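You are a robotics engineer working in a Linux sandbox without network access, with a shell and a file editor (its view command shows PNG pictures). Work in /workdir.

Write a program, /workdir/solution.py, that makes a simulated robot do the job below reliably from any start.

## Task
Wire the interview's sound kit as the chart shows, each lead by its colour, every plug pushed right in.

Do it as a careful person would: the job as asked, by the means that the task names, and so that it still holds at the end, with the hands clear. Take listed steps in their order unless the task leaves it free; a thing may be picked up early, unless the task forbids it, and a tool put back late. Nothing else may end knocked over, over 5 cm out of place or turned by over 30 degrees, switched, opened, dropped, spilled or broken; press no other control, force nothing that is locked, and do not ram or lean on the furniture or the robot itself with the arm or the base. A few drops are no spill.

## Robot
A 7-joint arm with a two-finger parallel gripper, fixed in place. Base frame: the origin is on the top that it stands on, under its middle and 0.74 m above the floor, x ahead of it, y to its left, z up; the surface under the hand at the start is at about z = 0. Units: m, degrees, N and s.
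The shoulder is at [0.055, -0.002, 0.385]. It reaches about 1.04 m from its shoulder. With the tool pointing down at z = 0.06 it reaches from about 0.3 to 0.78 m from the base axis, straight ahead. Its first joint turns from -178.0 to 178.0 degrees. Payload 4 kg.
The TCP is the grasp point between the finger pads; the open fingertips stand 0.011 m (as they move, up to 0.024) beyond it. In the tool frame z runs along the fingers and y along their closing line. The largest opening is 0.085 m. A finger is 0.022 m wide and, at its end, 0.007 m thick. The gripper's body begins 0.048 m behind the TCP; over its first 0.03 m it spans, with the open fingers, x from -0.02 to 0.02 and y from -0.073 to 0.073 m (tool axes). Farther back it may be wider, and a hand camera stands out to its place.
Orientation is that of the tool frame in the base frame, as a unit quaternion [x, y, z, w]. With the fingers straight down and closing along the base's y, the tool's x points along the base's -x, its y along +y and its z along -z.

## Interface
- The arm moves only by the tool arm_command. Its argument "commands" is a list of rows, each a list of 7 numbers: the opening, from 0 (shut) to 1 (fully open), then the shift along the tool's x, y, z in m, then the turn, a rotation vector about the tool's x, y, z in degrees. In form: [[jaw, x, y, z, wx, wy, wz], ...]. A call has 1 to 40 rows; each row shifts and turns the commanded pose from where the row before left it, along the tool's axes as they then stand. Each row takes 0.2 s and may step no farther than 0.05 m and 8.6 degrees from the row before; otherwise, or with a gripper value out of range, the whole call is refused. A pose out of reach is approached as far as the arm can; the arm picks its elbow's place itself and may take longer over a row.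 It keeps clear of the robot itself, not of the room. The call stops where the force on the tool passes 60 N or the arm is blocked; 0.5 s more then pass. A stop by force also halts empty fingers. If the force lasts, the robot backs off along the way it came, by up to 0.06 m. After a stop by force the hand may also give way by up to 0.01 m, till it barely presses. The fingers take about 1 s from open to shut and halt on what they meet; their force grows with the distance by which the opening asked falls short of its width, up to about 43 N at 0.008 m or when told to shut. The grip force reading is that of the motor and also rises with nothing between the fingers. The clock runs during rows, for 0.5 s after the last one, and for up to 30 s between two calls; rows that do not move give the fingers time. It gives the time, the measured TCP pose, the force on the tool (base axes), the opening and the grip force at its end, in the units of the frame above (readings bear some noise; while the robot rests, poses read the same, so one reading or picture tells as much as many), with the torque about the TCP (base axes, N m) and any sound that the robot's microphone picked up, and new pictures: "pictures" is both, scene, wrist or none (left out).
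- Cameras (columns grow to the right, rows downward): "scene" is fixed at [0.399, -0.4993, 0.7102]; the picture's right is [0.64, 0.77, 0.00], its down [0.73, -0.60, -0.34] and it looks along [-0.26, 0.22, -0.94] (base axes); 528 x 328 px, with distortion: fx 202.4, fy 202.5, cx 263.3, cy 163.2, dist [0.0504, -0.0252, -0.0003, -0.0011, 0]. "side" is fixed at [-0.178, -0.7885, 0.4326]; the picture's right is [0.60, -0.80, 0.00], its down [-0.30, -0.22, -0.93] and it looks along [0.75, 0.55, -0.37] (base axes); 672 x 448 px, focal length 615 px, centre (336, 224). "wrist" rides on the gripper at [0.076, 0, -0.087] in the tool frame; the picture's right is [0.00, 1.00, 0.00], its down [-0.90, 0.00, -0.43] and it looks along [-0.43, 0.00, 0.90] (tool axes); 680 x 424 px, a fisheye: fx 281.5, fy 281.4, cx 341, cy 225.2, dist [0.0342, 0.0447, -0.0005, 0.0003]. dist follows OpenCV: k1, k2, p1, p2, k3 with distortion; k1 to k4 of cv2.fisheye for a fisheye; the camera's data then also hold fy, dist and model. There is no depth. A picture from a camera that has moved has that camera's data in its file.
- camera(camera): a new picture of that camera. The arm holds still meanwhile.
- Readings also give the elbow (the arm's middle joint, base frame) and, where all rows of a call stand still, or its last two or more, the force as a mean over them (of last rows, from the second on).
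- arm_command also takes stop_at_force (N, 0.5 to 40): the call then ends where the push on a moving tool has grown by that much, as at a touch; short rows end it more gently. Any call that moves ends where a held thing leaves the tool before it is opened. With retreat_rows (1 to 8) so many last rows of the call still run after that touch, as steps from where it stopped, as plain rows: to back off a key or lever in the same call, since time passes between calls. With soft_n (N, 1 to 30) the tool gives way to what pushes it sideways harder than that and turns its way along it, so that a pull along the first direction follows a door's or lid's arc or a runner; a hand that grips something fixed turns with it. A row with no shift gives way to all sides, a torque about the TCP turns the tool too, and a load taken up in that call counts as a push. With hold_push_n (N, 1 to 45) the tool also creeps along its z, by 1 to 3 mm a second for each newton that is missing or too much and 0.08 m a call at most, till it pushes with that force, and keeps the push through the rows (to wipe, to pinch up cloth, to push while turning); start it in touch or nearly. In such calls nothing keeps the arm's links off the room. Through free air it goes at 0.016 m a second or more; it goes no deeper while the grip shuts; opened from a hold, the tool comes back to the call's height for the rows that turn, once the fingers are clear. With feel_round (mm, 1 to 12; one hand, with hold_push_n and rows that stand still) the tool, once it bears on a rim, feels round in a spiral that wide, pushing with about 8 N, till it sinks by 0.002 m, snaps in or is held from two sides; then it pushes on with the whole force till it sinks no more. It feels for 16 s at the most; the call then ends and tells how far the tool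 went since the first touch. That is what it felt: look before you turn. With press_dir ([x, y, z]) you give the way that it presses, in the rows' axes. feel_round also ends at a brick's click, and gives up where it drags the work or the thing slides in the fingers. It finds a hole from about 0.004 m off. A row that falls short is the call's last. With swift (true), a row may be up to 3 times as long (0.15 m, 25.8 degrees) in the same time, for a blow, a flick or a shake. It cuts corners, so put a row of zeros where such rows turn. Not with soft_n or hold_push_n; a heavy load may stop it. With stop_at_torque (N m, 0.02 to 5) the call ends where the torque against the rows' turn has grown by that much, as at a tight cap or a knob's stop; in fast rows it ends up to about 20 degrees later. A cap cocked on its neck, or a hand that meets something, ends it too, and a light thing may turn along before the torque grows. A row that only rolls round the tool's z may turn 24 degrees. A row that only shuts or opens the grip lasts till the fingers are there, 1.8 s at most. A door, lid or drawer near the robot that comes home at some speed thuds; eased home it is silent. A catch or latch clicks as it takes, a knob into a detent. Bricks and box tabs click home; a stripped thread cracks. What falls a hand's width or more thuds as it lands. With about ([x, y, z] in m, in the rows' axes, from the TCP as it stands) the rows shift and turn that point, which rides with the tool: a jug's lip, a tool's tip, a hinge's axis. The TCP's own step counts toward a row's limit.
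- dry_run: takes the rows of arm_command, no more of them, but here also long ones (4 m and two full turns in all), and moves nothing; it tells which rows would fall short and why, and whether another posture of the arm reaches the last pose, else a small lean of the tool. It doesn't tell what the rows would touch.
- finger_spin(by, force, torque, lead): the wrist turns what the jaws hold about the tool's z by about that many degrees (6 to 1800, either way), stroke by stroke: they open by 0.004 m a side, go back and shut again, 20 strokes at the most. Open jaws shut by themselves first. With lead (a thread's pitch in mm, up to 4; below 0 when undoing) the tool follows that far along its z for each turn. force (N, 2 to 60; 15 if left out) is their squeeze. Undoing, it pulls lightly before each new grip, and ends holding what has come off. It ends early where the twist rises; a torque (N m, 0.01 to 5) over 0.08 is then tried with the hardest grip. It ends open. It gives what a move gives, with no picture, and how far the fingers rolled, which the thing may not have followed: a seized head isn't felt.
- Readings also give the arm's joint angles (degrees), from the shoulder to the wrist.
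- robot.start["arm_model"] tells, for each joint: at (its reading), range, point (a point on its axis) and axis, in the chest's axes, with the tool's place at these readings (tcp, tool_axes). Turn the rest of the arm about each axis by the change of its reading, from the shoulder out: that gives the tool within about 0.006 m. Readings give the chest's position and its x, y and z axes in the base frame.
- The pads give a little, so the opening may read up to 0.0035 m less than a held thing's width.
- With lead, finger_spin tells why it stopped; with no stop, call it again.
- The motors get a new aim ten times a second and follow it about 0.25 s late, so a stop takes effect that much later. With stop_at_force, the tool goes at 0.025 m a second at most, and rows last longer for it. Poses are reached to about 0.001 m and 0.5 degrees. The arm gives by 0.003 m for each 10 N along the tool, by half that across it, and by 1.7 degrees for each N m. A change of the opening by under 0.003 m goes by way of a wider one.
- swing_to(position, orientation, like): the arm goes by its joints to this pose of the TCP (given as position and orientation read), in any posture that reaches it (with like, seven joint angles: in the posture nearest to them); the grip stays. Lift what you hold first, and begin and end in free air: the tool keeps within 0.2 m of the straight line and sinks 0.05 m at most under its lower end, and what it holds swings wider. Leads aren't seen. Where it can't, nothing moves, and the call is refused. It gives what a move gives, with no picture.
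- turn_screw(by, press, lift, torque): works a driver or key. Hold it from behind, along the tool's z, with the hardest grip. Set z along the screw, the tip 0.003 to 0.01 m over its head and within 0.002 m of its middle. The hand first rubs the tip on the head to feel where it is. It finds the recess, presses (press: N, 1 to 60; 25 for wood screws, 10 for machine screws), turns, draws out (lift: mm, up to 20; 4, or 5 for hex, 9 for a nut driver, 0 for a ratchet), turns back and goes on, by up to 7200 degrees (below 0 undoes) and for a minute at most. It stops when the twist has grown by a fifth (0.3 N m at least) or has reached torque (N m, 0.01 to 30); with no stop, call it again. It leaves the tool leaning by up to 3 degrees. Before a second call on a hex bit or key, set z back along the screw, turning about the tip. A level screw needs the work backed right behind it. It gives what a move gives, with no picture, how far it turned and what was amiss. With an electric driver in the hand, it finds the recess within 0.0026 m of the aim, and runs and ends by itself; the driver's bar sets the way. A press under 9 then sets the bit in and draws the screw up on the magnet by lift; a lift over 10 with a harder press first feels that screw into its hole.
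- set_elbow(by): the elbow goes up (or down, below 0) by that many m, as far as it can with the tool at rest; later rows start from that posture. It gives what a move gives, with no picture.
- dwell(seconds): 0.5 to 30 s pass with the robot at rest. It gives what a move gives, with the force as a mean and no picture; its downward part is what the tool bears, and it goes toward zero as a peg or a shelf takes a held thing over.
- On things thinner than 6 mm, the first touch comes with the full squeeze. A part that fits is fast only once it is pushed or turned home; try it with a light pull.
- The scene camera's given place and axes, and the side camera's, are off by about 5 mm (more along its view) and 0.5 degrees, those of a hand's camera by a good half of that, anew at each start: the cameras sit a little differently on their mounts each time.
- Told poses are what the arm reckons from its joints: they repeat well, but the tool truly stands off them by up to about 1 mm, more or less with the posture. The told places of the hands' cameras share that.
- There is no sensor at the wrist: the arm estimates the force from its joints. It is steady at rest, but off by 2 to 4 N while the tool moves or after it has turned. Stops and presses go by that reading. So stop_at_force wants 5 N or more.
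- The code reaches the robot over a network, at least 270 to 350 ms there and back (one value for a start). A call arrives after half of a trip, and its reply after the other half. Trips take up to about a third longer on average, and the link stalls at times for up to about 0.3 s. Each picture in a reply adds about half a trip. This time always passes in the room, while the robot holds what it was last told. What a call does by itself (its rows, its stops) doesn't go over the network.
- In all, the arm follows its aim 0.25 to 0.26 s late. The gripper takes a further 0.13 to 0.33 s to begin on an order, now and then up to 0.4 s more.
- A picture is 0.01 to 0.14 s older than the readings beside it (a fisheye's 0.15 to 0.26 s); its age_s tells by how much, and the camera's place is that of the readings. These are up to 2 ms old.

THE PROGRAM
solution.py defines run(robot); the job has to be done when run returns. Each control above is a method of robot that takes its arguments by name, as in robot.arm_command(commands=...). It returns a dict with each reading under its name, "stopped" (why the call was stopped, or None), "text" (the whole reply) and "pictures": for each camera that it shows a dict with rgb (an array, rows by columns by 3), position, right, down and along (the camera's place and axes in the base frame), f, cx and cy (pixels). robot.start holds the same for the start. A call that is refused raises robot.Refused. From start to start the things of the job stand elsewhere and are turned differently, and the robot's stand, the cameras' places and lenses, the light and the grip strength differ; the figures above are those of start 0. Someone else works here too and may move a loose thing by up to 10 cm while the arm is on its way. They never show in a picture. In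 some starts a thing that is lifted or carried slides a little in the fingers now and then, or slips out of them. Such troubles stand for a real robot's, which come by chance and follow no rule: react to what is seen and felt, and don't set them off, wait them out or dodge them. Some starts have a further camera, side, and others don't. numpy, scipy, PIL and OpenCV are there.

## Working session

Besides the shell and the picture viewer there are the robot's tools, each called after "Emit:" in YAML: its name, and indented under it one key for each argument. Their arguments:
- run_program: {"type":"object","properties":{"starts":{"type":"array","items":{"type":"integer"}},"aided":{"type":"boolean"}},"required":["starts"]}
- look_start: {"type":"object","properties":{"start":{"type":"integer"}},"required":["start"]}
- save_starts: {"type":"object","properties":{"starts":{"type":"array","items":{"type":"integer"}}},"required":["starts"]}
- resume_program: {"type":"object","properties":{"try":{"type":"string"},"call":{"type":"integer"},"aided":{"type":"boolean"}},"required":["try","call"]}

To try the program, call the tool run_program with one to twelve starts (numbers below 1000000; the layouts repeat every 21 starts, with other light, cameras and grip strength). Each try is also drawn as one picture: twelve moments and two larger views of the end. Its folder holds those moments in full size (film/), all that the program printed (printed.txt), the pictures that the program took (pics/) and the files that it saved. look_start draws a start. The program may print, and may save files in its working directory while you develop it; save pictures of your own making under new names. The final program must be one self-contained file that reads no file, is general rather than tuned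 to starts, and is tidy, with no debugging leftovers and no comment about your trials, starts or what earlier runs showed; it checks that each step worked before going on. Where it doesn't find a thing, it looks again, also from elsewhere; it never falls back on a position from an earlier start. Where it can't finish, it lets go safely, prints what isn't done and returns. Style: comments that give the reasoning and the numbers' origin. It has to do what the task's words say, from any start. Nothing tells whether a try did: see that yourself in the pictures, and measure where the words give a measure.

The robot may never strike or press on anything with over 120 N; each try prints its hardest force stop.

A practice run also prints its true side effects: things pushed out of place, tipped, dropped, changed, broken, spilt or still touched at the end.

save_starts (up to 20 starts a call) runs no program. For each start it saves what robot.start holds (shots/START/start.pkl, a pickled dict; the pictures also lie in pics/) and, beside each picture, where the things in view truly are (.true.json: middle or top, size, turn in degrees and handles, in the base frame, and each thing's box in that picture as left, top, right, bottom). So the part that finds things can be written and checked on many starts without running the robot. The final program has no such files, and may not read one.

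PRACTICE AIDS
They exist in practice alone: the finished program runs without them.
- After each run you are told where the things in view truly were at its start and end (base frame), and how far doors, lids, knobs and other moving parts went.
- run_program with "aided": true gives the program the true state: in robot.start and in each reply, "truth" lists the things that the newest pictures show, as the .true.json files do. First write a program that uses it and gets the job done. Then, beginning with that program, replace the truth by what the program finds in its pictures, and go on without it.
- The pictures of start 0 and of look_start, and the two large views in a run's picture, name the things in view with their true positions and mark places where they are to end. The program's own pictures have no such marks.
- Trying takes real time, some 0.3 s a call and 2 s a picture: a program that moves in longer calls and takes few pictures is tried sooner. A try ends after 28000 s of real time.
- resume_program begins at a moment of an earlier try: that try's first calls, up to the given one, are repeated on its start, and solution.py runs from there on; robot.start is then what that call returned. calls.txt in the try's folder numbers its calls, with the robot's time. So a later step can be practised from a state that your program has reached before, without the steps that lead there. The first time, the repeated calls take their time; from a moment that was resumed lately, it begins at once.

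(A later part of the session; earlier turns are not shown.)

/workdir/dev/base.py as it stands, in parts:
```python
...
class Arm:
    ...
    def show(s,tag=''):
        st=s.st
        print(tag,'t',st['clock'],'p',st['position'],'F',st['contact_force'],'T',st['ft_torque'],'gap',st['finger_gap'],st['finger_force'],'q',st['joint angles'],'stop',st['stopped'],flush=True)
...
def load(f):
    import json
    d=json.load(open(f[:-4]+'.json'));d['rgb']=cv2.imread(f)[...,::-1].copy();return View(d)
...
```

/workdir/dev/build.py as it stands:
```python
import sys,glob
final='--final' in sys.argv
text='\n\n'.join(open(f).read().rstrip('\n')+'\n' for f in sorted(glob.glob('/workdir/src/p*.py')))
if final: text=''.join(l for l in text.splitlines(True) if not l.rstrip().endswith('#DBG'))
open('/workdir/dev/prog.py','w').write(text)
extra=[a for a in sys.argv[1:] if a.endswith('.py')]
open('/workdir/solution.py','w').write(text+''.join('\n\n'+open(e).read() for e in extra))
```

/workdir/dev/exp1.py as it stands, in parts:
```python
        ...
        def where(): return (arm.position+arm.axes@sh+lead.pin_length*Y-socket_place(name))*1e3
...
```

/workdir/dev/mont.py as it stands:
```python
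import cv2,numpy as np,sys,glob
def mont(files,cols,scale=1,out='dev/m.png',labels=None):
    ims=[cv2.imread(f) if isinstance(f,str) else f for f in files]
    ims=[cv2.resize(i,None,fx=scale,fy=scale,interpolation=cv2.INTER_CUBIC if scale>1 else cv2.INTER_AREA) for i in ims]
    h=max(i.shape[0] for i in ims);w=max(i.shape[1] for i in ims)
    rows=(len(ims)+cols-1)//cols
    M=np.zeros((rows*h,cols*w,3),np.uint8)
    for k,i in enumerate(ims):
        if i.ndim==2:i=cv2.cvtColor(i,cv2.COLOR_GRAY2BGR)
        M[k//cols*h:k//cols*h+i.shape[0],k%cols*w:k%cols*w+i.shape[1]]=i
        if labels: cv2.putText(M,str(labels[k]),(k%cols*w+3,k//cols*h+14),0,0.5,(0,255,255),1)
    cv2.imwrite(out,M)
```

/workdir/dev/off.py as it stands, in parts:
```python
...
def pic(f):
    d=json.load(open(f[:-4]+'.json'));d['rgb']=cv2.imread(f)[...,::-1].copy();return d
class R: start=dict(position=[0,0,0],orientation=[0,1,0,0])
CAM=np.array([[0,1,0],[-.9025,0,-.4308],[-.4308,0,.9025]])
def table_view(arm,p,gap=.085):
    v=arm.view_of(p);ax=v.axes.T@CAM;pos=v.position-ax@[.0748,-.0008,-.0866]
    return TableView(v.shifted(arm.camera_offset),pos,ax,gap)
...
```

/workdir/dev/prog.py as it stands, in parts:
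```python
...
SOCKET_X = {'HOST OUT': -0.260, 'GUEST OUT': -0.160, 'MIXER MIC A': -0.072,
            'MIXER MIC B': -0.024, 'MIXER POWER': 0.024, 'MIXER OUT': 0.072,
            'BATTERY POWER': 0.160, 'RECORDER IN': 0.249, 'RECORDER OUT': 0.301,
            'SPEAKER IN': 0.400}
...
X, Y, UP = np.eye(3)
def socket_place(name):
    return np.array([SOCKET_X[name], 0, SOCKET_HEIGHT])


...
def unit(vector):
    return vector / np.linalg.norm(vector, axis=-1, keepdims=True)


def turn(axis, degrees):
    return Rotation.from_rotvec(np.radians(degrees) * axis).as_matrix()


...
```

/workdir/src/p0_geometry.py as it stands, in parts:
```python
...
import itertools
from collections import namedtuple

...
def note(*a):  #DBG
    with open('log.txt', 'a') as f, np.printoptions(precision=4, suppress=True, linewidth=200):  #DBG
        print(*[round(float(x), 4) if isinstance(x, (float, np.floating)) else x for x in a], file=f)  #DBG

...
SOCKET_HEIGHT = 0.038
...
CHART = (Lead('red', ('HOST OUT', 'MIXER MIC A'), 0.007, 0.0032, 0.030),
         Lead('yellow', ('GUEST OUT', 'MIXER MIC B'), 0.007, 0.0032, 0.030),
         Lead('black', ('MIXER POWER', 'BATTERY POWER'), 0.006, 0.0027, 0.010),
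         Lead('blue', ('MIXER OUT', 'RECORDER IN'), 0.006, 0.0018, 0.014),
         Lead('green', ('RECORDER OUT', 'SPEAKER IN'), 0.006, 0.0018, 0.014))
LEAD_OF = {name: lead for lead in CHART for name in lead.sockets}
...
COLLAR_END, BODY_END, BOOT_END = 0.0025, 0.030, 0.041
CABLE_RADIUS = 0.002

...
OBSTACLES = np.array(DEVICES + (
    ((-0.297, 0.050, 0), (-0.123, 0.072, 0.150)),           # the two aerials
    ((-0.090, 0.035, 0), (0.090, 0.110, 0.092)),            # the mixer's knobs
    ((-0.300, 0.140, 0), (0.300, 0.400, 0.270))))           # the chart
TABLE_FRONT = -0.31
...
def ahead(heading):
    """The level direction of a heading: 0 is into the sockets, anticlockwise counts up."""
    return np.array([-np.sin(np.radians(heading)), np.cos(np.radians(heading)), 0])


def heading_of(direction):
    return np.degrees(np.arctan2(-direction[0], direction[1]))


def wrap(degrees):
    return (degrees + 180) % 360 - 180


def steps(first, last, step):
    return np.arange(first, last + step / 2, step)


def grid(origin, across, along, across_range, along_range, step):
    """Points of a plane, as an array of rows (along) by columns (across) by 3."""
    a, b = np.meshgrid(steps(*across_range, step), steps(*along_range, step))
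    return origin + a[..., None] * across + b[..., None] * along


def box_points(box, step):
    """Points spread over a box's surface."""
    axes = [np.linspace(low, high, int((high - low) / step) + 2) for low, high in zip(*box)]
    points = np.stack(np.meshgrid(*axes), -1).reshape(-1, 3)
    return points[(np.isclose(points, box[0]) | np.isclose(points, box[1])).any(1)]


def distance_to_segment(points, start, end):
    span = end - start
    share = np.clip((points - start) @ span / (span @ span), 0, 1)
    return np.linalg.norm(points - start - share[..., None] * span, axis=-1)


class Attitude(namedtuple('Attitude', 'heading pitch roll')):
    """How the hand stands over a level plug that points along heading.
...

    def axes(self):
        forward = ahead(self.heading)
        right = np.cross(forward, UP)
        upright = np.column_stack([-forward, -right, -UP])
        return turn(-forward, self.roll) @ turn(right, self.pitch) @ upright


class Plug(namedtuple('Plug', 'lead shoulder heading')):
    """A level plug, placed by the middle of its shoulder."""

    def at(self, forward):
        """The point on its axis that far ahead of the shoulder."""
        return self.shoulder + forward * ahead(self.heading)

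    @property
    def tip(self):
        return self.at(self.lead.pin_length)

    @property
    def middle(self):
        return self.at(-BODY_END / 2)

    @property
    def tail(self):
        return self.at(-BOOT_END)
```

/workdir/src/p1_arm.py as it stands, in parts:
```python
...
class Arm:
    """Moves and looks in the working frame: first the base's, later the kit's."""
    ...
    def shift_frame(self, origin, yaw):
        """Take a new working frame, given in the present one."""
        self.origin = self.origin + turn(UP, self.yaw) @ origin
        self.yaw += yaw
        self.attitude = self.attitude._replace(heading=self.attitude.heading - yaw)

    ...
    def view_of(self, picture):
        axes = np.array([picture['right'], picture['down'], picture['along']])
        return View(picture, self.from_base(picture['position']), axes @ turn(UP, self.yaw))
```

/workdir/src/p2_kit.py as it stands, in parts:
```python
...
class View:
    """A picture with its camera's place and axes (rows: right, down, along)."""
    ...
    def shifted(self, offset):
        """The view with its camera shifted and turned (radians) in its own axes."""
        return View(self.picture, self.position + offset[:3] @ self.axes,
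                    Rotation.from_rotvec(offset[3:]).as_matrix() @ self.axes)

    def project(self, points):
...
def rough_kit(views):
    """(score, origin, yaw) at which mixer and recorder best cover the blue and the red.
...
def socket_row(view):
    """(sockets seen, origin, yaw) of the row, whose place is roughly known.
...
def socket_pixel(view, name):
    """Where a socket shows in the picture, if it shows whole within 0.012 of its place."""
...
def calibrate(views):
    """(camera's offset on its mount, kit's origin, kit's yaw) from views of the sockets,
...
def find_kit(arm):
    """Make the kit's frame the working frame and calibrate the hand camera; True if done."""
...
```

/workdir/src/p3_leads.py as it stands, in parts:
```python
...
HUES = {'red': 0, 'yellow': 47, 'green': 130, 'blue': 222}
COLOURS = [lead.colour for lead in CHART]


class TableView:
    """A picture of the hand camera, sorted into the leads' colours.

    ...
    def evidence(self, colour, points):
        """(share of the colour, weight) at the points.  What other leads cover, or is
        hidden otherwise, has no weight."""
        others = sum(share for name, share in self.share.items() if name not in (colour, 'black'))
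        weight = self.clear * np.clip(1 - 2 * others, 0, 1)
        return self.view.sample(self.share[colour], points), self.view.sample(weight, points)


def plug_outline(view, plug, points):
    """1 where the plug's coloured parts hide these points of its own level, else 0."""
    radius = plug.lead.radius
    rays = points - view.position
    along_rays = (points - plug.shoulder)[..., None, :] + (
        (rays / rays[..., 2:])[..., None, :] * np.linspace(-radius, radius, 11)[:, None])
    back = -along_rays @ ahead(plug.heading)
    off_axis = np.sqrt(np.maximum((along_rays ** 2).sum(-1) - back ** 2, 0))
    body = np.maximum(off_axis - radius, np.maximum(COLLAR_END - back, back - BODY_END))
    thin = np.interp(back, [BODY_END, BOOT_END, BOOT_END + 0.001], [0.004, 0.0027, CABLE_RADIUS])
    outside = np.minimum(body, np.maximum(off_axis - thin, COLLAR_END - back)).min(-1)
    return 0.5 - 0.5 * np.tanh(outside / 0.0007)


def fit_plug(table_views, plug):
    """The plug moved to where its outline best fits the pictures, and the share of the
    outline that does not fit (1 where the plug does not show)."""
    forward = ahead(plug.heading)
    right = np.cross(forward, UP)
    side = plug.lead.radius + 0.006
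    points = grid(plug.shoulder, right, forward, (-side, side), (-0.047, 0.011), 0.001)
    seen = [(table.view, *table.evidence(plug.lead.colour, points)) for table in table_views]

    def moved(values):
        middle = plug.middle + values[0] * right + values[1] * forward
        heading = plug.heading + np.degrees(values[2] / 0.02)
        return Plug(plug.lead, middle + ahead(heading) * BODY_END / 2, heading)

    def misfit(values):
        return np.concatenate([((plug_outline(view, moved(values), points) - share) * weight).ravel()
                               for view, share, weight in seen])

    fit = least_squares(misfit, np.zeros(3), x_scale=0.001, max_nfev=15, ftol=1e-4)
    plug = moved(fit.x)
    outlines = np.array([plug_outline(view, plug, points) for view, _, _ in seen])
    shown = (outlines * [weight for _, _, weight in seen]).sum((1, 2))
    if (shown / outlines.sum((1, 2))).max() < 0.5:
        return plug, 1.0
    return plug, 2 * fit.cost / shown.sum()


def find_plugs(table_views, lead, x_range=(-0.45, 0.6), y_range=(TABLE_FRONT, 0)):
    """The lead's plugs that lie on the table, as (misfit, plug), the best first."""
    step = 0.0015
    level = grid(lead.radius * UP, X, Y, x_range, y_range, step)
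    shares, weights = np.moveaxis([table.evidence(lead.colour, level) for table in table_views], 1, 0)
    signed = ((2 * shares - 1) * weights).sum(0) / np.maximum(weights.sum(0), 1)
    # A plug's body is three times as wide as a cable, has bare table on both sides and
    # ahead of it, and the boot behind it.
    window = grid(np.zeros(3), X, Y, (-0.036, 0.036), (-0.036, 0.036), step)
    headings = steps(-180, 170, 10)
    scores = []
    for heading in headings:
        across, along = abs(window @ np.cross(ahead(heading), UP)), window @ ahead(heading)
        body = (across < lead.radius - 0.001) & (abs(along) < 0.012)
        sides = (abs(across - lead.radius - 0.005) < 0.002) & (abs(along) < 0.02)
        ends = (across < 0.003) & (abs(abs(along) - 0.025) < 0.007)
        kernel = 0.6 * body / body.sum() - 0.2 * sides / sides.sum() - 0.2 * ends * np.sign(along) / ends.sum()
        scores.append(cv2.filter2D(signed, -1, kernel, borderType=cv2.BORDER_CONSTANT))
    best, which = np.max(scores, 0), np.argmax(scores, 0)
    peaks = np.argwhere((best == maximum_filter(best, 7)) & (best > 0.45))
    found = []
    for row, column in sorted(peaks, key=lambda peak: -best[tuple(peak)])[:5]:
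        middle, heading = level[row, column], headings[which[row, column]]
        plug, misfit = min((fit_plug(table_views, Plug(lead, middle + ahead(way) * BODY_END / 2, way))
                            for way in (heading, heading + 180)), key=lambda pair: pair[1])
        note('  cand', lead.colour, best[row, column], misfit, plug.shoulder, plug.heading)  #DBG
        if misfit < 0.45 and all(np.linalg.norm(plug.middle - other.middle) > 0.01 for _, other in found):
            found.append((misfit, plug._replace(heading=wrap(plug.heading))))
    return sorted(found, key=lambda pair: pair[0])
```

View /workdir/dev/m1.png

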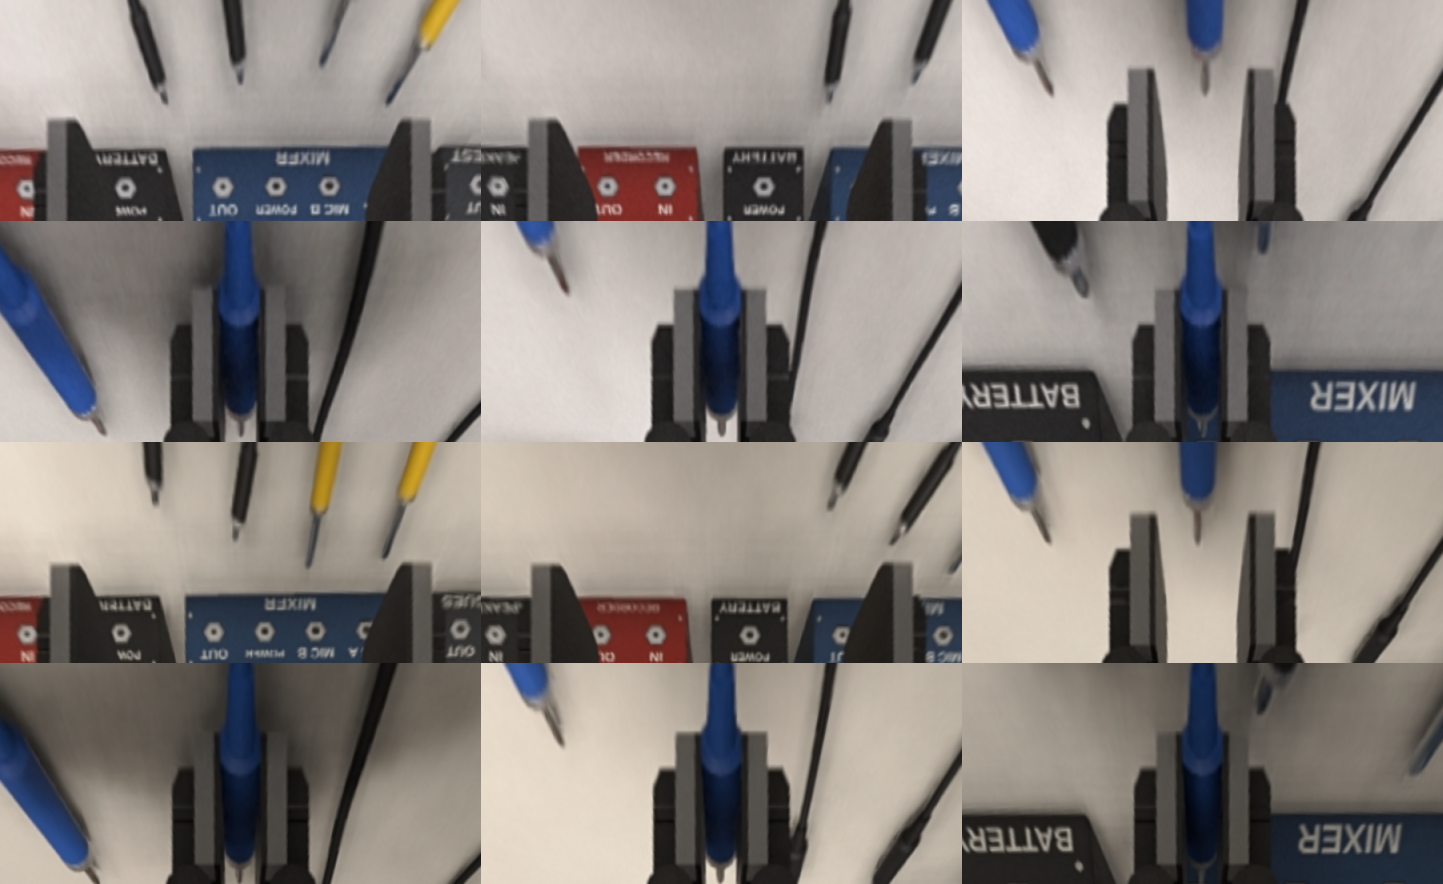

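```bash
cd /workdir && cat > dev/t.py <<'EOF'
import sys;sys.path.insert(0,'dev')
from off import *
import re
np.set_printoptions(precision=2)
ims=[];lab=[]
for d,o,yaw,off in (('runs/006_start0',[.4364,-.146,0],-.014,[.002332,.000664,.00096,-.002394,.00161,-.000354]),('runs/006_start14',[.4107,.2028,0],45.074,[.0002,.0025,.0058,-.0001,-.0034,.0027])):
    arm=Arm(R);arm.shift_frame(np.array(o),yaw)
    fs=sorted(glob.glob(d+'/pics/*wrist.png'))
    for k,f in enumerate(fs):
        v=arm.view_of(pic(f)).shifted(np.array(off))
        out=[]
        for n in SOCKET_X:
            if unit(socket_place(n)-v.position)[1]>.45:
                px=socket_pixel(v,n)
                if px is not None: out.append(f"{SOCKET_X[n]*1e3:.0f}:{(px-v.project(socket_place(n)))}")
        if k<19:print(f[-13:],v.position*1e3,*out)
    for k in (14,16,26,38,39):
        if k<len(fs):
            im=cv2.imread(fs[k]);ims.append(im[220:340,280:400]);lab.append(fs[k][-13:])
mont(ims,5,2.6,'dev/m1.png',lab)
EOF
python3 dev/t.py | cut -c1-220; cat runs/006_start14/pics/037_wrist.json; grep -n -B2 -A1 PRE runs/006_start14/log.txt | head -5|cut -c1-200
python3 - <<'EOF'
import pickle,numpy as np
from scipy.spatial.transform import Rotation as R
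for s in (0,1,2,14,16):
    st=pickle.load(open(f'/workdir/shots/{s}/start.pkl','rb'));A=R.from_quat(st['orientation']).as_matrix();p=st['pictures']['wrist']
    print(s,np.round((np.array(p['position'])-st['position'])@A*1e3,1),np.round(np.array([p['right'],p['down'],p['along']])@A,3).tolist())
EOF
```

```text
000_wrist.png [-311.62 -267.14  423.82] -260:[-0.06  0.17] -160:[-0.07  0.08] -72:[0.02 0.05] -24:[0.05 0.05]
005_wrist.png [ -30.66 -223.06  306.21] -260:[-0.07 -0.01] -72:[-0.19 -0.05] -24:[-0.18  0.01] 24:[-0.26 -0.03] 72:[-0.25 -0.01] 249:[-0.29 -0.  ] 301:[-0.19 -0.05]
008_wrist.png [-158.67 -225.33  306.61] -260:[-0.42 -0.12] -160:[-0.4  -0.12] -72:[-0.37 -0.11] 72:[-0.24 -0.15] 160:[-0.15 -0.22]
010_wrist.png [-199.48 -204.48  166.  ] -260:[0.18 0.16] -160:[0.12 0.25] -72:[0.11 0.17] -24:[0.07 0.17] 24:[0.08 0.14] 72:[0.07 0.17] 160:[0.04 0.16]
013_wrist.png [-135.7  -181.35  175.1 ] -260:[0.17 0.15] -160:[0.3  0.01] -72:[ 0.31 -0.02] -24:[0.26 0.01] 24:[ 0.22 -0.01] 72:[ 0.16 -0.02]
015_wrist.png [ 138.88 -184.07  175.3 ] -72:[0.03 0.01] -24:[0.08 0.02] 24:[0.05 0.02] 72:[0.11 0.04] 160:[0.19 0.04] 249:[0.23 0.07] 301:[0.27 0.07]
018_wrist.png [ 265.76 -203.58  173.39] -24:[ 0.87 -0.1 ] 24:[ 0.83 -0.1 ] 72:[ 0.78 -0.09] 160:[ 0.82 -0.1 ] 249:[ 0.75 -0.05] 301:[ 0.75 -0.07] 400:[0.63 0.01]
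020_wrist.png [ 160.13 -225.14  306.81] -160:[-0.2  -0.16] -72:[-0.15 -0.13] -24:[ 0.08 -0.15] 72:[-0.2  -0.05] 160:[-0.19 -0.1 ] 249:[-0.2  0. ] 400:[-0.09  0.  ]
023_wrist.png [  52.42 -225.97  307.03] -260:[0.01 0.03] -160:[-0.09 -0.06] -24:[-0.1   0.03] 24:[-0.17 -0.09] 72:[-0.16  0.01] 160:[-0.16 -0.05] 249:[-0.64 -0.11] 301:[-0.04 -0.02] 400:[-0.05 -0.01]
025_wrist.png [ 191.23 -226.04  306.81] -160:[ 0.14 -0.23] -72:[ 0.12 -0.18] -24:[ 0.12 -0.17] 160:[-0.01 -0.19] 249:[-0.06 -0.16] 301:[-0.06 -0.08] 400:[-0.04 -0.06]
028_wrist.png [ 176.61 -252.04  134.95] -260:[0.28 0.  ] -160:[ 0.23 -0.02] 160:[ 0.2 -0. ] 400:[0.37 0.13]
033_wrist.png [ 176.51 -252.54   95.83] -260:[ 0.23 -0.23] -160:[ 0.37 -0.09] 400:[0.48 0.01]
035_wrist.png [ 177.31 -250.94  141.24] -260:[ 0.02 -0.16] -160:[-0.   -0.19] -72:[ 0.01 -0.19] 160:[ 0.11 -0.27] 400:[ 0.25 -0.18]
038_wrist.png [  71.1  -143.07  127.94] -160:[ 0.18 -0.09] -72:[ 0.26 -0.09] -24:[ 0.35 -0.11] 72:[-0.65  0.03] 160:[0.53 0.02] 249:[0.5  0.11] 301:[0.46 0.14]
040_wrist.png [  71.7  -132.87  127.94] -160:[ 0.46 -0.24] -72:[ 0.65 -0.3 ] -24:[ 0.8  -0.37] 160:[ 0.88 -0.42] 249:[ 0.71 -0.37] 301:[ 0.65 -0.34]
107_wrist.png [  69.91 -131.66  128.22] -160:[ 0.41 -0.17] -72:[ 0.56 -0.19] -24:[ 0.75 -0.18] 160:[0.92 0.03] 249:[0.72 0.12] 301:[0.69 0.14]
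112_wrist.png [  68.71 -114.65  129.72] -72:[ 0.52 -0.05] -24:[ 0.66 -0.01] 24:[ 0.86 -0.05] 160:[0.76 0.14] 249:[0.63 0.23]
133_wrist.png [  69.5  -110.97  129.31] -72:[0.03 0.04] -24:[0.14 0.05] 24:[0.31 0.04] 160:[0.55 0.26] 249:[0.59 0.32]
162_wrist.png [  71.18 -115.09  124.37] -72:[ 0.37 -0.31] -24:[ 0.57 -0.25] 24:[ 0.89 -0.32] 160:[ 1.01 -0.05] 249:[0.89 0.04]
000_wrist.png [ 40.55  56.19 412.24]
005_wrist.png [   4.51 -224.29  302.54] -260:[ 0.1  -0.07] -72:[-0.01 -0.08] -24:[-0.1  -0.12] 24:[-0.14 -0.1 ] 72:[-0.18 -0.06] 249:[-0.18 -0.08] 301:[-0.2  -0.09]
008_wrist.png [-159.51 -224.39  302.2 ] -260:[-0.15  0.02] -160:[-0.26  0.03] -72:[-0.27 -0.03] 72:[-0.22 -0.04] 160:[-0.12 -0.09]
010_wrist.png [-199.25 -201.78  164.44] -260:[-0.09 -0.21] -160:[-0.01 -0.28] -72:[ 0.06 -0.27] -24:[-0.   -0.19] 24:[-0.05 -0.11] 72:[-0.   -0.14] 160:[ 0.01 -0.19]
013_wrist.png [-135.24 -181.22  172.92] -260:[-0.2   0.03] -160:[-0.14 -0.07] -72:[-0.11 -0.11] -24:[-0.12 -0.08] 24:[-0.19 -0.09] 72:[-0.19 -0.04]
015_wrist.png [ 135.09 -181.72  172.42] -72:[-0.13  0.24] -24:[-0.09  0.25] 24:[-0.15  0.25] 72:[-0.13  0.28] 160:[-0.21  0.23] 249:[-0.26  0.19] 301:[-0.25  0.15]
018_wrist.png [ 267.15 -198.95  171.05] -24:[ 0.25 -0.2 ] 24:[ 0.27 -0.17] 72:[ 0.28 -0.14] 160:[ 0.96 -0.46] 249:[ 0.4  -0.08] 301:[ 0.49 -0.02] 400:[0.49 0.08]
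020_wrist.png [ 158.92 -224.14  302.03] -160:[ 0.15 -0.08] -72:[ 0.14 -0.09] 72:[ 0.05 -0.12] 160:[ 0.12 -0.14] 249:[ 0.21 -0.1 ] 400:[ 0.33 -0.08]
023_wrist.png [  50.75 -222.79  303.04] -260:[0.2  0.27] -160:[0.08 0.22] -24:[-0.02  0.17] 24:[-0.07  0.17] 72:[-0.06  0.14] 160:[0.12 0.06] 249:[0.03 0.05] 301:[0.05 0.05] 400:[0.17 0.01]
025_wrist.png [ 191.59 -221.87  302.21] -160:[ 0.18 -0.1 ] -72:[ 0.16 -0.06] -24:[0.21 0.03] 72:[-0.75 -0.05] 160:[0.03 0.11] 249:[0.01 0.16] 301:[0.46 0.11] 400:[-0.05  0.24]
028_wrist.png [  82.98 -259.03  132.14] -160:[-0.   -0.11] -72:[ 0.13 -0.08] -24:[ 0.19 -0.09] 160:[ 0.39 -0.11]
033_wrist.png [  82.78 -257.14   92.5 ] -72:[ 0.18 -0.01] -24:[ 0.25 -0.04]
035_wrist.png [  82.11 -257.15  137.11] -160:[-0.16 -0.15] -72:[-0.04 -0.1 ] -24:[ 0.05 -0.11] 160:[-0.62  0.02]
037_wrist.png [  70.34 -138.4   124.82] -160:[0.14 0.38] -72:[0.11 0.38] -24:[0.12 0.38] 72:[1.32 0.38] 160:[-0.11  0.29] 249:[-0.11  0.24] 301:[-0.09  0.2 ]
040_wrist.png [  71.09 -128.57  124.33] -160:[-0.01  0.53] -72:[0.   0.53] -24:[0.09 0.59] 160:[0.32 0.54] 249:[0.34 0.44] 301:[0.36 0.43]
107_wrist.png [  71.16 -127.93  123.54] -160:[-0.29  0.44] -72:[-0.37  0.47] -24:[-0.34  0.49] 160:[0.07 0.44] 249:[0.22 0.4 ] 301:[0.3  0.41]
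112_wrist.png [  70.12 -112.67  127.48] -72:[-0.73  0.83] -24:[-0.71  0.85] 24:[-0.49  0.83] 160:[0.05 0.74] 249:[0.29 0.64]
133_wrist.png [  72.23 -107.77  126.03] -72:[-0.46  0.35] -24:[-0.43  0.38] 24:[-0.29  0.35] 160:[0.19 0.27] 249:[0.42 0.27]
157_wrist.png [  72.75 -120.18  125.39] -72:[-0.39  0.56] -24:[-0.38  0.59] 24:[-0.54  0.15] 160:[-0.16  0.48] 249:[0.04 0.45]
{"position": [0.5624, 0.1511, 0.1279], "right": [-0.708, -0.7062, 0.0003], "down": [-0.5603, 0.5619, 0.6086], "along": [-0.4301, 0.4308, -0.7934], "f": 281.5, "cx": 341.0, "cy": 225.2, "fy": 281.4, "dist": [0.0342, 0.0447, -0.0005, 0.0003], "model": "fisheye", "age_s": 0.208}25-   cmd 8  t 56.1 [ 72.005  -49.3298  58.8   ] [0.4, 0.2, -2.1] 0.0119  
26-   cmd 2  t 57.9 [ 72.1586 -39.8548  58.7   ] [-0.1, -0.4, -0.9] 0.0119  
27:PRE [ 0.0789 -4.9131  0.3804] [(array([ 71.7, -30.5,  38. ]), np.float64(-0.1), 90), (array([ 189.6, -179.9,    6. ]), np.float64(-69.1), 90)]
28-   cmd 2  t 59.6 [ 71.594  -39.0055  58.6   ] [0.2, 0.1, -1.0] 0.0119  
--
0 [ 74.8  -0.8 -86.6] [[0.0, 1.0, -0.0], [-0.902, 0.0, -0.431], [-0.431, 0.0, 0.902]]
1 [ 74.9  -1.3 -86.7] [[0.001, 1.0, 0.001], [-0.903, 0.001, -0.43], [-0.43, -0.001, 0.903]]
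2 [ 77.9  -0.4 -86.9] [[0.001, 1.0, -0.001], [-0.903, 0.001, -0.429], [-0.429, 0.001, 0.903]]
14 [ 75.9  -1.6 -86.6] [[0.0, 1.0, 0.003], [-0.903, 0.001, -0.43], [-0.43, -0.002, 0.903]]
16 [ 77.6   0.1 -86.8] [[-0.0, 1.0, -0.002], [-0.903, -0.001, -0.43], [-0.43, 0.002, 0.903]]
```

View /workdir/dev/m1.png

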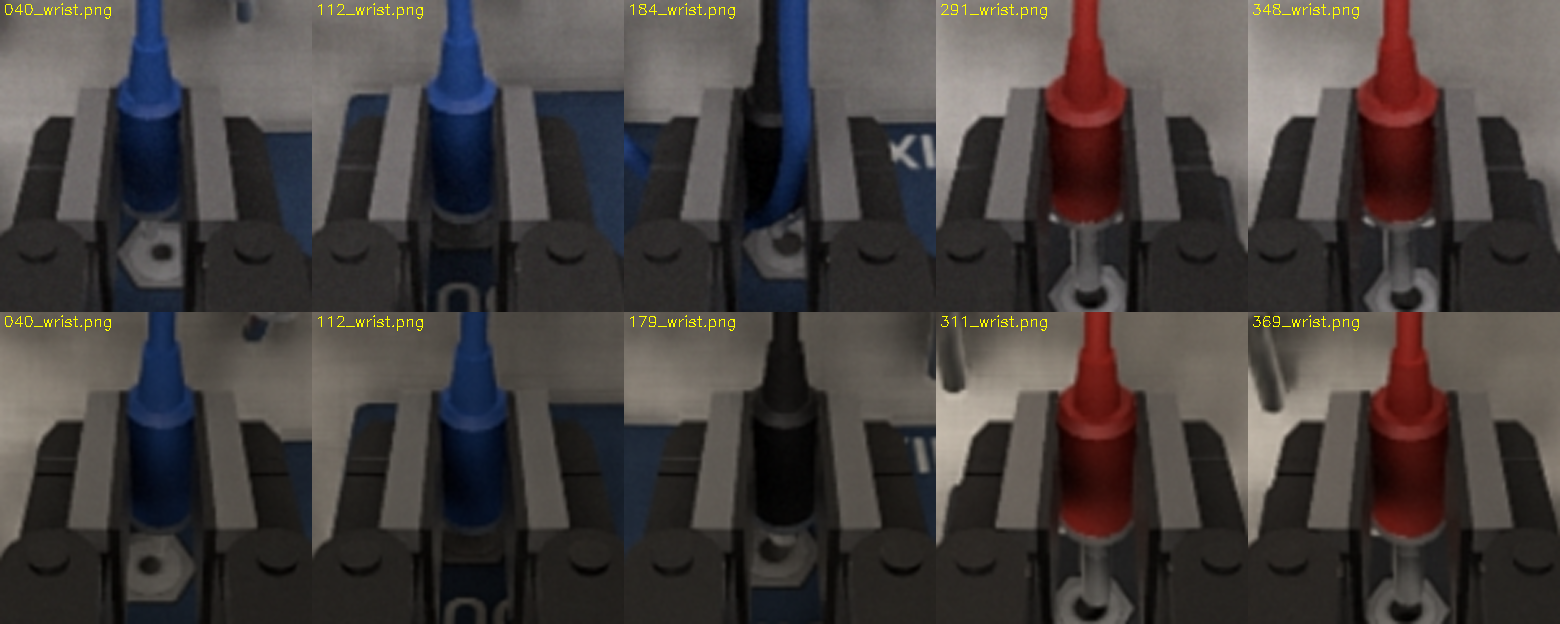

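```bash
cd /workdir && cat > dev/t.py <<'EOF'
import sys;sys.path.insert(0,'dev')
from off import *
import re,os
np.set_printoptions(precision=2)
for d,o,yaw in (('runs/006_start0',[.4364,-.146,0],-.014),('runs/006_start14',[.4107,.2028,0],45.074)):
    L=open(d+'/log.txt').read().split('\n');k0=[i for i,l in enumerate(L) if l.startswith('KIT')][0]
    tcp={}
    for l in L[k0:]:
        m=re.search(r' t ([\d.]+) \[([^\]]*)\]',l)
        if m and 'cmd' in l: tcp[float(m[1])]=np.array(o)+turn(UP,yaw)@np.array(m[2].split(),float)/1e3
    calls=[l.split() for l in open(d+'/calls.txt')]
    for a,c in zip(calls,calls[1:]):
        if c[3]=='camera' and float(a[1]) in tcp:
            p=pic(f'{d}/pics/{int(c[0]):03d}_wrist.png');ax=np.array([p['right'],p['down'],p['along']]);A=ax.T@CAM
            print(c[0],tcp[float(a[1])],(p['position']-tcp[float(a[1])]-A@[.076,0,-.087])*1e3)
EOF
python3 dev/t.py | awk 'NR%3==0'
```

```text
Traceback (most recent call last):
  File "/workdir/dev/t.py", line 14, in <module>
    p=pic(f'{d}/pics/{int(c[0]):03d}_wrist.png');ax=np.array([p['right'],p['down'],p['along']]);A=ax.T@CAM
  File "/workdir/dev/off.py", line 8, in pic
    d=json.load(open(f[:-4]+'.json'));d['rgb']=cv2.imread(f)[...,::-1].copy();return d
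                ~~~~^^^^^^^^^^^^^^^^
FileNotFoundError: [Errno 2] No such file or directory: 'runs/006_start0/pics/022_wrist.json'
```

```bash
cd /workdir && sed -i 's/{int(c\[0\]):03d}_wrist/{int(c[0])+1:03d}_wrist/' dev/t.py && python3 dev/t.py | awk 'NR%3==0'
```

```text
Traceback (most recent call last):
  File "/workdir/dev/t.py", line 14, in <module>
    p=pic(f'{d}/pics/{int(c[0])+1:03d}_wrist.png');ax=np.array([p['right'],p['down'],p['along']]);A=ax.T@CAM
  File "/workdir/dev/off.py", line 8, in pic
    d=json.load(open(f[:-4]+'.json'));d['rgb']=cv2.imread(f)[...,::-1].copy();return d
                ~~~~^^^^^^^^^^^^^^^^
FileNotFoundError: [Errno 2] No such file or directory: 'runs/006_start0/pics/019_wrist.json'
```

```bash
cd /workdir && sed -n '1,40p' runs/006_start0/calls.txt | tr '\n' ';'; ls runs/006_start0/pics | grep wrist.png | head -16 | tr '\n' ' '; python3 - <<'EOF'
s=open('/workdir/dev/t.py').read()
s=s.replace("    for a,c in zip(calls,calls[1:]):\n        if c[3]=='camera' and float(a[1]) in tcp:\n            p=pic(f'{d}/pics/{int(c[0])+1:03d}_wrist.png')",
"    fs=iter(sorted(glob.glob(d+'/pics/*wrist.png'))[1:])\n    for a,c in zip(calls,calls[1:]):\n        if c[3]=='camera': f=next(fs)\n        if c[3]=='camera' and min(abs(float(a[1])-t) for t in tcp)<.45:\n            a[1]=min(tcp,key=lambda t:abs(float(a[1])-t));p=pic(f)")
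open('/workdir/dev/t.py','w').write(s)
EOF
python3 dev/t.py | awk 'NR%3==0'
```

```text
1 1.4 s arm_command;2 7.0 s swing_to;3 9.3 s arm_command;4 9.8 s camera;5 12.2 s arm_command;6 12.5 s camera;7 14.6 s arm_command;8 14.9 s camera;9 17.4 s arm_command;10 17.8 s camera;11 21.3 s arm_command;12 21.7 s camera;13 24.5 s arm_command;14 24.9 s camera;15 27.4 s arm_command;16 27.8 s camera;17 31.4 s arm_command;18 31.8 s camera;19 34.4 s arm_command;20 34.8 s camera;21 39.7 s arm_command;22 40.0 s camera;23 41.8 s arm_command;24 43.3 s arm_command;25 45.3 s arm_command;26 45.8 s camera;27 47.4 s arm_command;28 47.8 s camera;29 50.8 s arm_command;30 51.2 s camera;31 52.6 s arm_command;32 52.9 s camera;33 54.4 s arm_command;34 56.4 s arm_command;35 58.1 s arm_command;36 59.3 s arm_command;37 60.8 s arm_command;38 62.9 s arm_command;39 64.5 s arm_command;40 65.8 s arm_command;000_wrist.png 005_wrist.png 008_wrist.png 010_wrist.png 013_wrist.png 015_wrist.png 018_wrist.png 020_wrist.png 023_wrist.png 025_wrist.png 028_wrist.png 033_wrist.png 035_wrist.png 038_wrist.png 040_wrist.png 107_wrist.png 22 [ 0.6  -0.31  0.07] [ 1.46 -0.36 -0.84]
30 [ 0.51 -0.2   0.06] [ 1.74 -1.42 -0.51]
90 [ 0.51 -0.17  0.06] [ 1.46 -1.13 -0.41]
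137 [ 0.51 -0.18  0.12] [ 1.55 -1.16 -0.86]
143 [ 0.5  -0.21  0.07] [ 1.4  -1.31 -0.85]
151 [ 0.47 -0.2   0.06] [ 1.45 -0.95 -0.46]
211 [ 0.47 -0.18  0.06] [ 1.59 -1.32 -0.39]
235 [ 0.47 -0.16  0.11] [1.25 2.3  0.65]
241 [ 0.22 -0.26  0.07] [ 1.62 -1.27 -0.19]
249 [ 0.18 -0.21  0.06] [ 1.68 -0.82 -0.71]
309 [ 0.18 -0.17  0.06] [ 1.47 -1.27 -0.62]
356 [ 0.18 -0.18  0.12] [ 1.47 -1.42 -0.56]
22 [0.62 0.16 0.07] [ 0.2  -2.02 -0.59]
30 [0.5  0.22 0.06] [ 0.64 -2.43 -0.24]
90 [0.48 0.24 0.06] [ 0.25 -1.87 -0.43]
133 [0.48 0.24 0.12] [ 0.25 -2.27 -0.84]
139 [0.49 0.19 0.07] [ 0.6  -2.09 -0.48]
147 [0.46 0.19 0.06] [ 0.44 -1.74 -0.83]
207 [0.44 0.2  0.06] [ 0.47 -1.9  -0.64]
254 [0.45 0.19 0.11] [ 0.28 -1.87 -0.24]
260 [ 0.26 -0.07  0.07] [ 0.95 -2.48 -0.82]
268 [ 0.27 -0.03  0.06] [ 0.36 -2.15 -0.45]
328 [0.25 0.   0.06] [ 0.53 -1.93 -0.43]
```

```bash
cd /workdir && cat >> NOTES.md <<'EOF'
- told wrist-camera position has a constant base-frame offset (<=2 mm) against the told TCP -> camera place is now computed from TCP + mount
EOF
python3 - <<'EOF'
s=open('src/p0_geometry.py').read()
s=s.replace('''    def axes(self):
        forward = ahead(self.heading)
        right = np.cross(forward, UP)
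        upright = np.column_stack([-forward, -right, -UP])
        return turn(-forward, self.roll) @ turn(right, self.pitch) @ upright
''','''    UPRIGHT = np.column_stack([-Y, -X, -UP])

    @classmethod
    def of(cls, axes):
        heading, roll, pitch = Rotation.from_matrix(axes @ cls.UPRIGHT.T).as_euler('ZYX', degrees=True)
        return cls(heading, pitch, -roll)

    def axes(self):
        angles = [self.heading, -self.roll, self.pitch]
        return Rotation.from_euler('ZYX', angles, degrees=True).as_matrix() @ self.UPRIGHT
''')
s=s.replace('''def distance_to_segment(points, start, end):
    span = end - start
    share = np.clip((points - start) @ span / (span @ span), 0, 1)
    return np.linalg.norm(points - start - share[..., None] * span, axis=-1)
''','''def level_distance(points, others):
    """For each point, how far the nearest of the others is as seen from above."""
    return KDTree(others[:, :2]).query(points[..., :2])[0]
''')
s=s.replace('''    @property
    def tail(self):
        return self.at(-BOOT_END)
''','''    @property
    def tail(self):
        return self.at(-BOOT_END)

    def radius_at(self, forward):
        ends = [-BOOT_END - 0.001, -BOOT_END, -BODY_END - 1e-4, -BODY_END, 0, 1e-4]
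        return np.interp(forward, ends, [CABLE_RADIUS, 0.0027, 0.004, self.lead.radius,
                                         self.lead.radius, self.lead.pin_radius])

    def local(self, points):
        """How far the points lie ahead of the shoulder, and how far to a side."""
        offsets = (points - self.shoulder) @ turn(UP, self.heading)
        return offsets[:, 1], abs(offsets[:, 0])

    def surface(self):
        right = ahead(self.heading - 90)
        return np.array([self.at(forward) + self.radius_at(forward) * side
                         for forward in steps(-BOOT_END, self.lead.pin_length, 0.002)
                         for side in (right, -right, UP, -UP)])


def plug_in(name):
    """The plug that is home in this socket."""
    return Plug(LEAD_OF[name], socket_place(name), 0)
''')
s=s.replace("CABLE_RADIUS = 0.002","CABLE_RADIUS, CABLE_LENGTH = 0.002, 0.34")
s=s.replace("from collections import namedtuple","from collections import Counter, namedtuple")
s=s.replace("from scipy.spatial.transform import Rotation","from scipy.spatial import KDTree\nfrom scipy.spatial.transform import Rotation")
open('src/p0_geometry.py','w').write(s)
EOF
cat > src/p1_arm.py <<'EOF'
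# --------------------------------------------------------------------------- the hand

FULL_GAP = 0.085
PAD_HALF_WIDTH, PAD_THICKNESS, PAD_LENGTH = 0.011, 0.007, 0.038
CAMERA_MOUNT = np.array([0.076, 0, -0.087])
# From the arm's model: the wrist lies 0.31 behind the TCP, and with the elbow some 20
# degrees short of either of its ends it is 0.724 or 0.28 from the shoulder.
WRIST_BEHIND_TCP, LONGEST_REACH, SHORTEST_REACH = 0.31, 0.724, 0.28
SHOULDER = np.array([0.06, 0, 0.385])


def fingertip(gap):
    """How far the fingertips stand beyond the TCP: they swing on links 0.057 long, which
    gives the 0.011 (open) and 0.024 (shut) of the robot's description."""
    return np.sqrt(0.057 ** 2 - (gap / 2 - 0.006) ** 2) - 0.033


def finger_boxes(gap):
    """Pad, back and linkage of each finger, and the knuckles, in the tool frame."""
    half, tip = gap / 2, fingertip(gap)
    one_side = (((-PAD_HALF_WIDTH, half, tip - PAD_LENGTH),
                 (PAD_HALF_WIDTH, half + PAD_THICKNESS, tip)),
                ((-0.008, half, tip - PAD_LENGTH), (0.008, half + 0.016, tip - 0.008)),
                ((-0.020, half, -0.050), (0.020, half + 0.034, tip - 0.034)),
                ((-0.020, 0, -0.100), (0.020, 0.075, -0.040)))
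    return one_side + tuple(((x0, -y1, z0), (x1, -y0, z1))
                            for (x0, y0, z0), (x1, y1, z1) in one_side)


def hand_points():
    """Points on the half-shut hand in the tool frame.  Its outline is taken from side
    views, with 0.005 to spare for all but the fingers."""
    boxes = (((-0.061, -0.025, -0.123), (-0.030, 0.025, -0.077)),    # block on its front
             ((0.040, -0.025, -0.130), (0.105, 0.025, -0.075)),      # hand camera
             ((0.030, -0.051, -0.175), (0.087, 0.051, -0.131)))      # housing above that
    points = [box_points(box, 0.012) for box in finger_boxes(0.024) + boxes]
    angles = np.radians(steps(0, 345, 15))
    for z in steps(-0.22, -0.10, 0.015):
        radius = 0.043 if z > -0.14 else 0.052
        points.append(np.column_stack([radius * np.cos(angles), radius * np.sin(angles),
                                       np.full(len(angles), z)]))
    return np.vstack(points)


HAND = hand_points()


def hand_is_clear(position, attitude):
    """Whether the hand keeps off the devices and the chart."""
    points = (HAND @ attitude.axes().T + position)[:, None]
    inside = (points > OBSTACLES[:, 0] - 0.002) & (points < OBSTACLES[:, 1] + 0.002)
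    return not inside.all(-1).any()


class Arm:
    """Moves and looks in the working frame: first the base's, later the kit's."""

    def __init__(self, robot):
        self.robot = robot
        self.reply = robot.start
        self.origin, self.yaw = np.zeros(3), 0.0
        self.camera_offset = np.zeros(6)
        self.opening = FULL_GAP
        # Rows count from the pose that the robot was last told, not from where it is, so
        # that pose is kept here as position and attitude.
        self.aim = np.r_[self.position, Attitude.of(self.axes)]

    def shift_frame(self, origin, yaw):
        """Take a new working frame, given in the present one."""
        self.origin = self.origin + turn(UP, self.yaw) @ origin
        self.yaw += yaw
        self.aim[:3] = (self.aim[:3] - origin) @ turn(UP, yaw)
        self.aim[3] -= yaw

    def from_base(self, point):
        return (np.asarray(point) - self.origin) @ turn(UP, self.yaw)

    @property
    def position(self):
        return self.from_base(self.reply['position'])

    @property
    def axes(self):
        return turn(UP, -self.yaw) @ Rotation.from_quat(self.reply['orientation']).as_matrix()

    @property
    def gap(self):
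        return self.reply['finger_gap']

    def heard(self, sound):
        return sound in str(self.reply.get('heard', ''))

    def wrist(self, position, attitude):
        """From the shoulder to the wrist."""
        return position - WRIST_BEHIND_TCP * attitude.axes()[:, 2] - self.from_base(SHOULDER)

    def last_joint(self, position, attitude):
        """About where the last joint stands: at 0 the camera is on the far side."""
        return attitude.heading + wrap(180 - heading_of(self.wrist(position, attitude)))

    def reaches(self, position, attitude):
        """The last joint turns 250 degrees either way."""
        return (SHORTEST_REACH < np.linalg.norm(self.wrist(position, attitude)) < LONGEST_REACH
                and abs(self.last_joint(position, attitude)) < 235)

    def can_stand(self, position, attitude):
        return self.reaches(position, attitude) and hand_is_clear(position, attitude)

    def within_reach(self, position, attitude):
        """The attitude, rolled as far as it takes to reach that position."""
        rolled = (attitude._replace(roll=attitude.roll + more) for more in steps(0, 30, 2))
        return next((one for one in rolled if self.reaches(position, one)), attitude)

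    def send(self, rows, **options):
        """Send rows, given without their opening; True if they ran to their end."""
        rows = [[self.opening / FULL_GAP, *map(float, row)] for row in rows]
        for first in range(0, len(rows), 40):
            self.reply = self.robot.arm_command(commands=rows[first:first + 40],
                                                pictures='none', **options)
            note('   cmd', len(rows), options or '', 't', self.reply['clock'], np.round(self.position * 1e3, 1), np.round(Attitude.of(self.axes), 1), self.reply['contact_force'], self.gap, (self.reply['stopped'] or '')[:90], self.reply.get('heard', ''))  #DBG
            if self.reply['stopped']:
                return False
        return True

    def travel(self, *stations, step=0.03, touching=False, **options):
        """Go straight from one (position, attitude) to the next, step metres a row; True
        if nothing stopped the tool.  touching says that something may hold it back."""
        aims = [self.aim]
        for position, attitude in stations:
            change = np.r_[position, attitude or aims[-1][3:]] - aims[-1]
            count = int(max(np.linalg.norm(change[:3]) / step, abs(change[3:]).sum() / 7)) + 1
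            aims += list(aims[-1] + np.outer(np.arange(1, count + 1) / count, change))
        poses = [(aim[:3], Attitude(*aim[3:]).axes()) for aim in aims]
        rows = [np.r_[(p1 - p0) @ r0, Rotation.from_matrix(r0.T @ r1).as_rotvec(degrees=True)]
                for (p0, r0), (p1, r1) in zip(poses, poses[1:])]
        arrived = self.send(rows + [np.zeros(6)], **options)
        # A stop leaves the robot aiming where it is.  In free air a small miss is half the
        # arm's scatter and half an error of this reckoning.
        miss = np.r_[self.position - aims[-1][:3], wrap(Attitude.of(self.axes) - aims[-1][3:])]
        if not arrived:
            miss[3] = self.heading_near(aims) - aims[-1][3]
        share = 1 if not arrived else 0 if touching else 0.5 if abs(miss[:3]).max() < 0.002 else 1
        self.aim = aims[-1] + share * miss
        return arrived

    def heading_near(self, aims):
        """The tool's heading, counted as along these aims."""
        heading = Attitude.of(self.axes).heading
        nearest = min((aim[3] for aim in aims), key=lambda other: abs(wrap(heading - other)))
        return nearest + wrap(heading - nearest)

    def move(self, position, attitude=None, **options):
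        return self.travel((position, attitude), **options)

    def swing(self, position, attitude):
        """Go there by the joints, ending with the elbow up."""
        frame = turn(UP, self.yaw)
        target = self.origin + frame @ position
        like = [wrap(heading_of(target) + 90), 35, 0, 90, 0, 55, wrap(self.last_joint(position, attitude))]
        self.reply = self.robot.swing_to(
            position=target.tolist(), like=[float(angle) for angle in like],
            orientation=Rotation.from_matrix(frame @ attitude.axes()).as_quat().tolist())
        note('   swing', np.round(like), self.reply['joint angles'], self.reply['stopped'])  #DBG
        self.aim = np.r_[self.position, Attitude.of(self.axes)]

    def set_opening(self, opening):
        self.opening = opening
        self.send([np.zeros(6)] * 2)

    def picture(self, camera):
        picture = dict(self.robot.camera(camera=camera)['pictures'][camera])
        if camera == 'wrist':
            # Its told place is up to 0.002 off the told TCP, and it is the TCP that has to
            # meet what the pictures show.
            tool = Rotation.from_quat(self.reply['orientation'])
            picture['position'] = self.reply['position'] + tool.apply(CAMERA_MOUNT)
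        return picture

    def view_of(self, picture):
        axes = np.array([picture['right'], picture['down'], picture['along']])
        return View(picture, self.from_base(picture['position']), axes @ turn(UP, self.yaw))

    def look(self):
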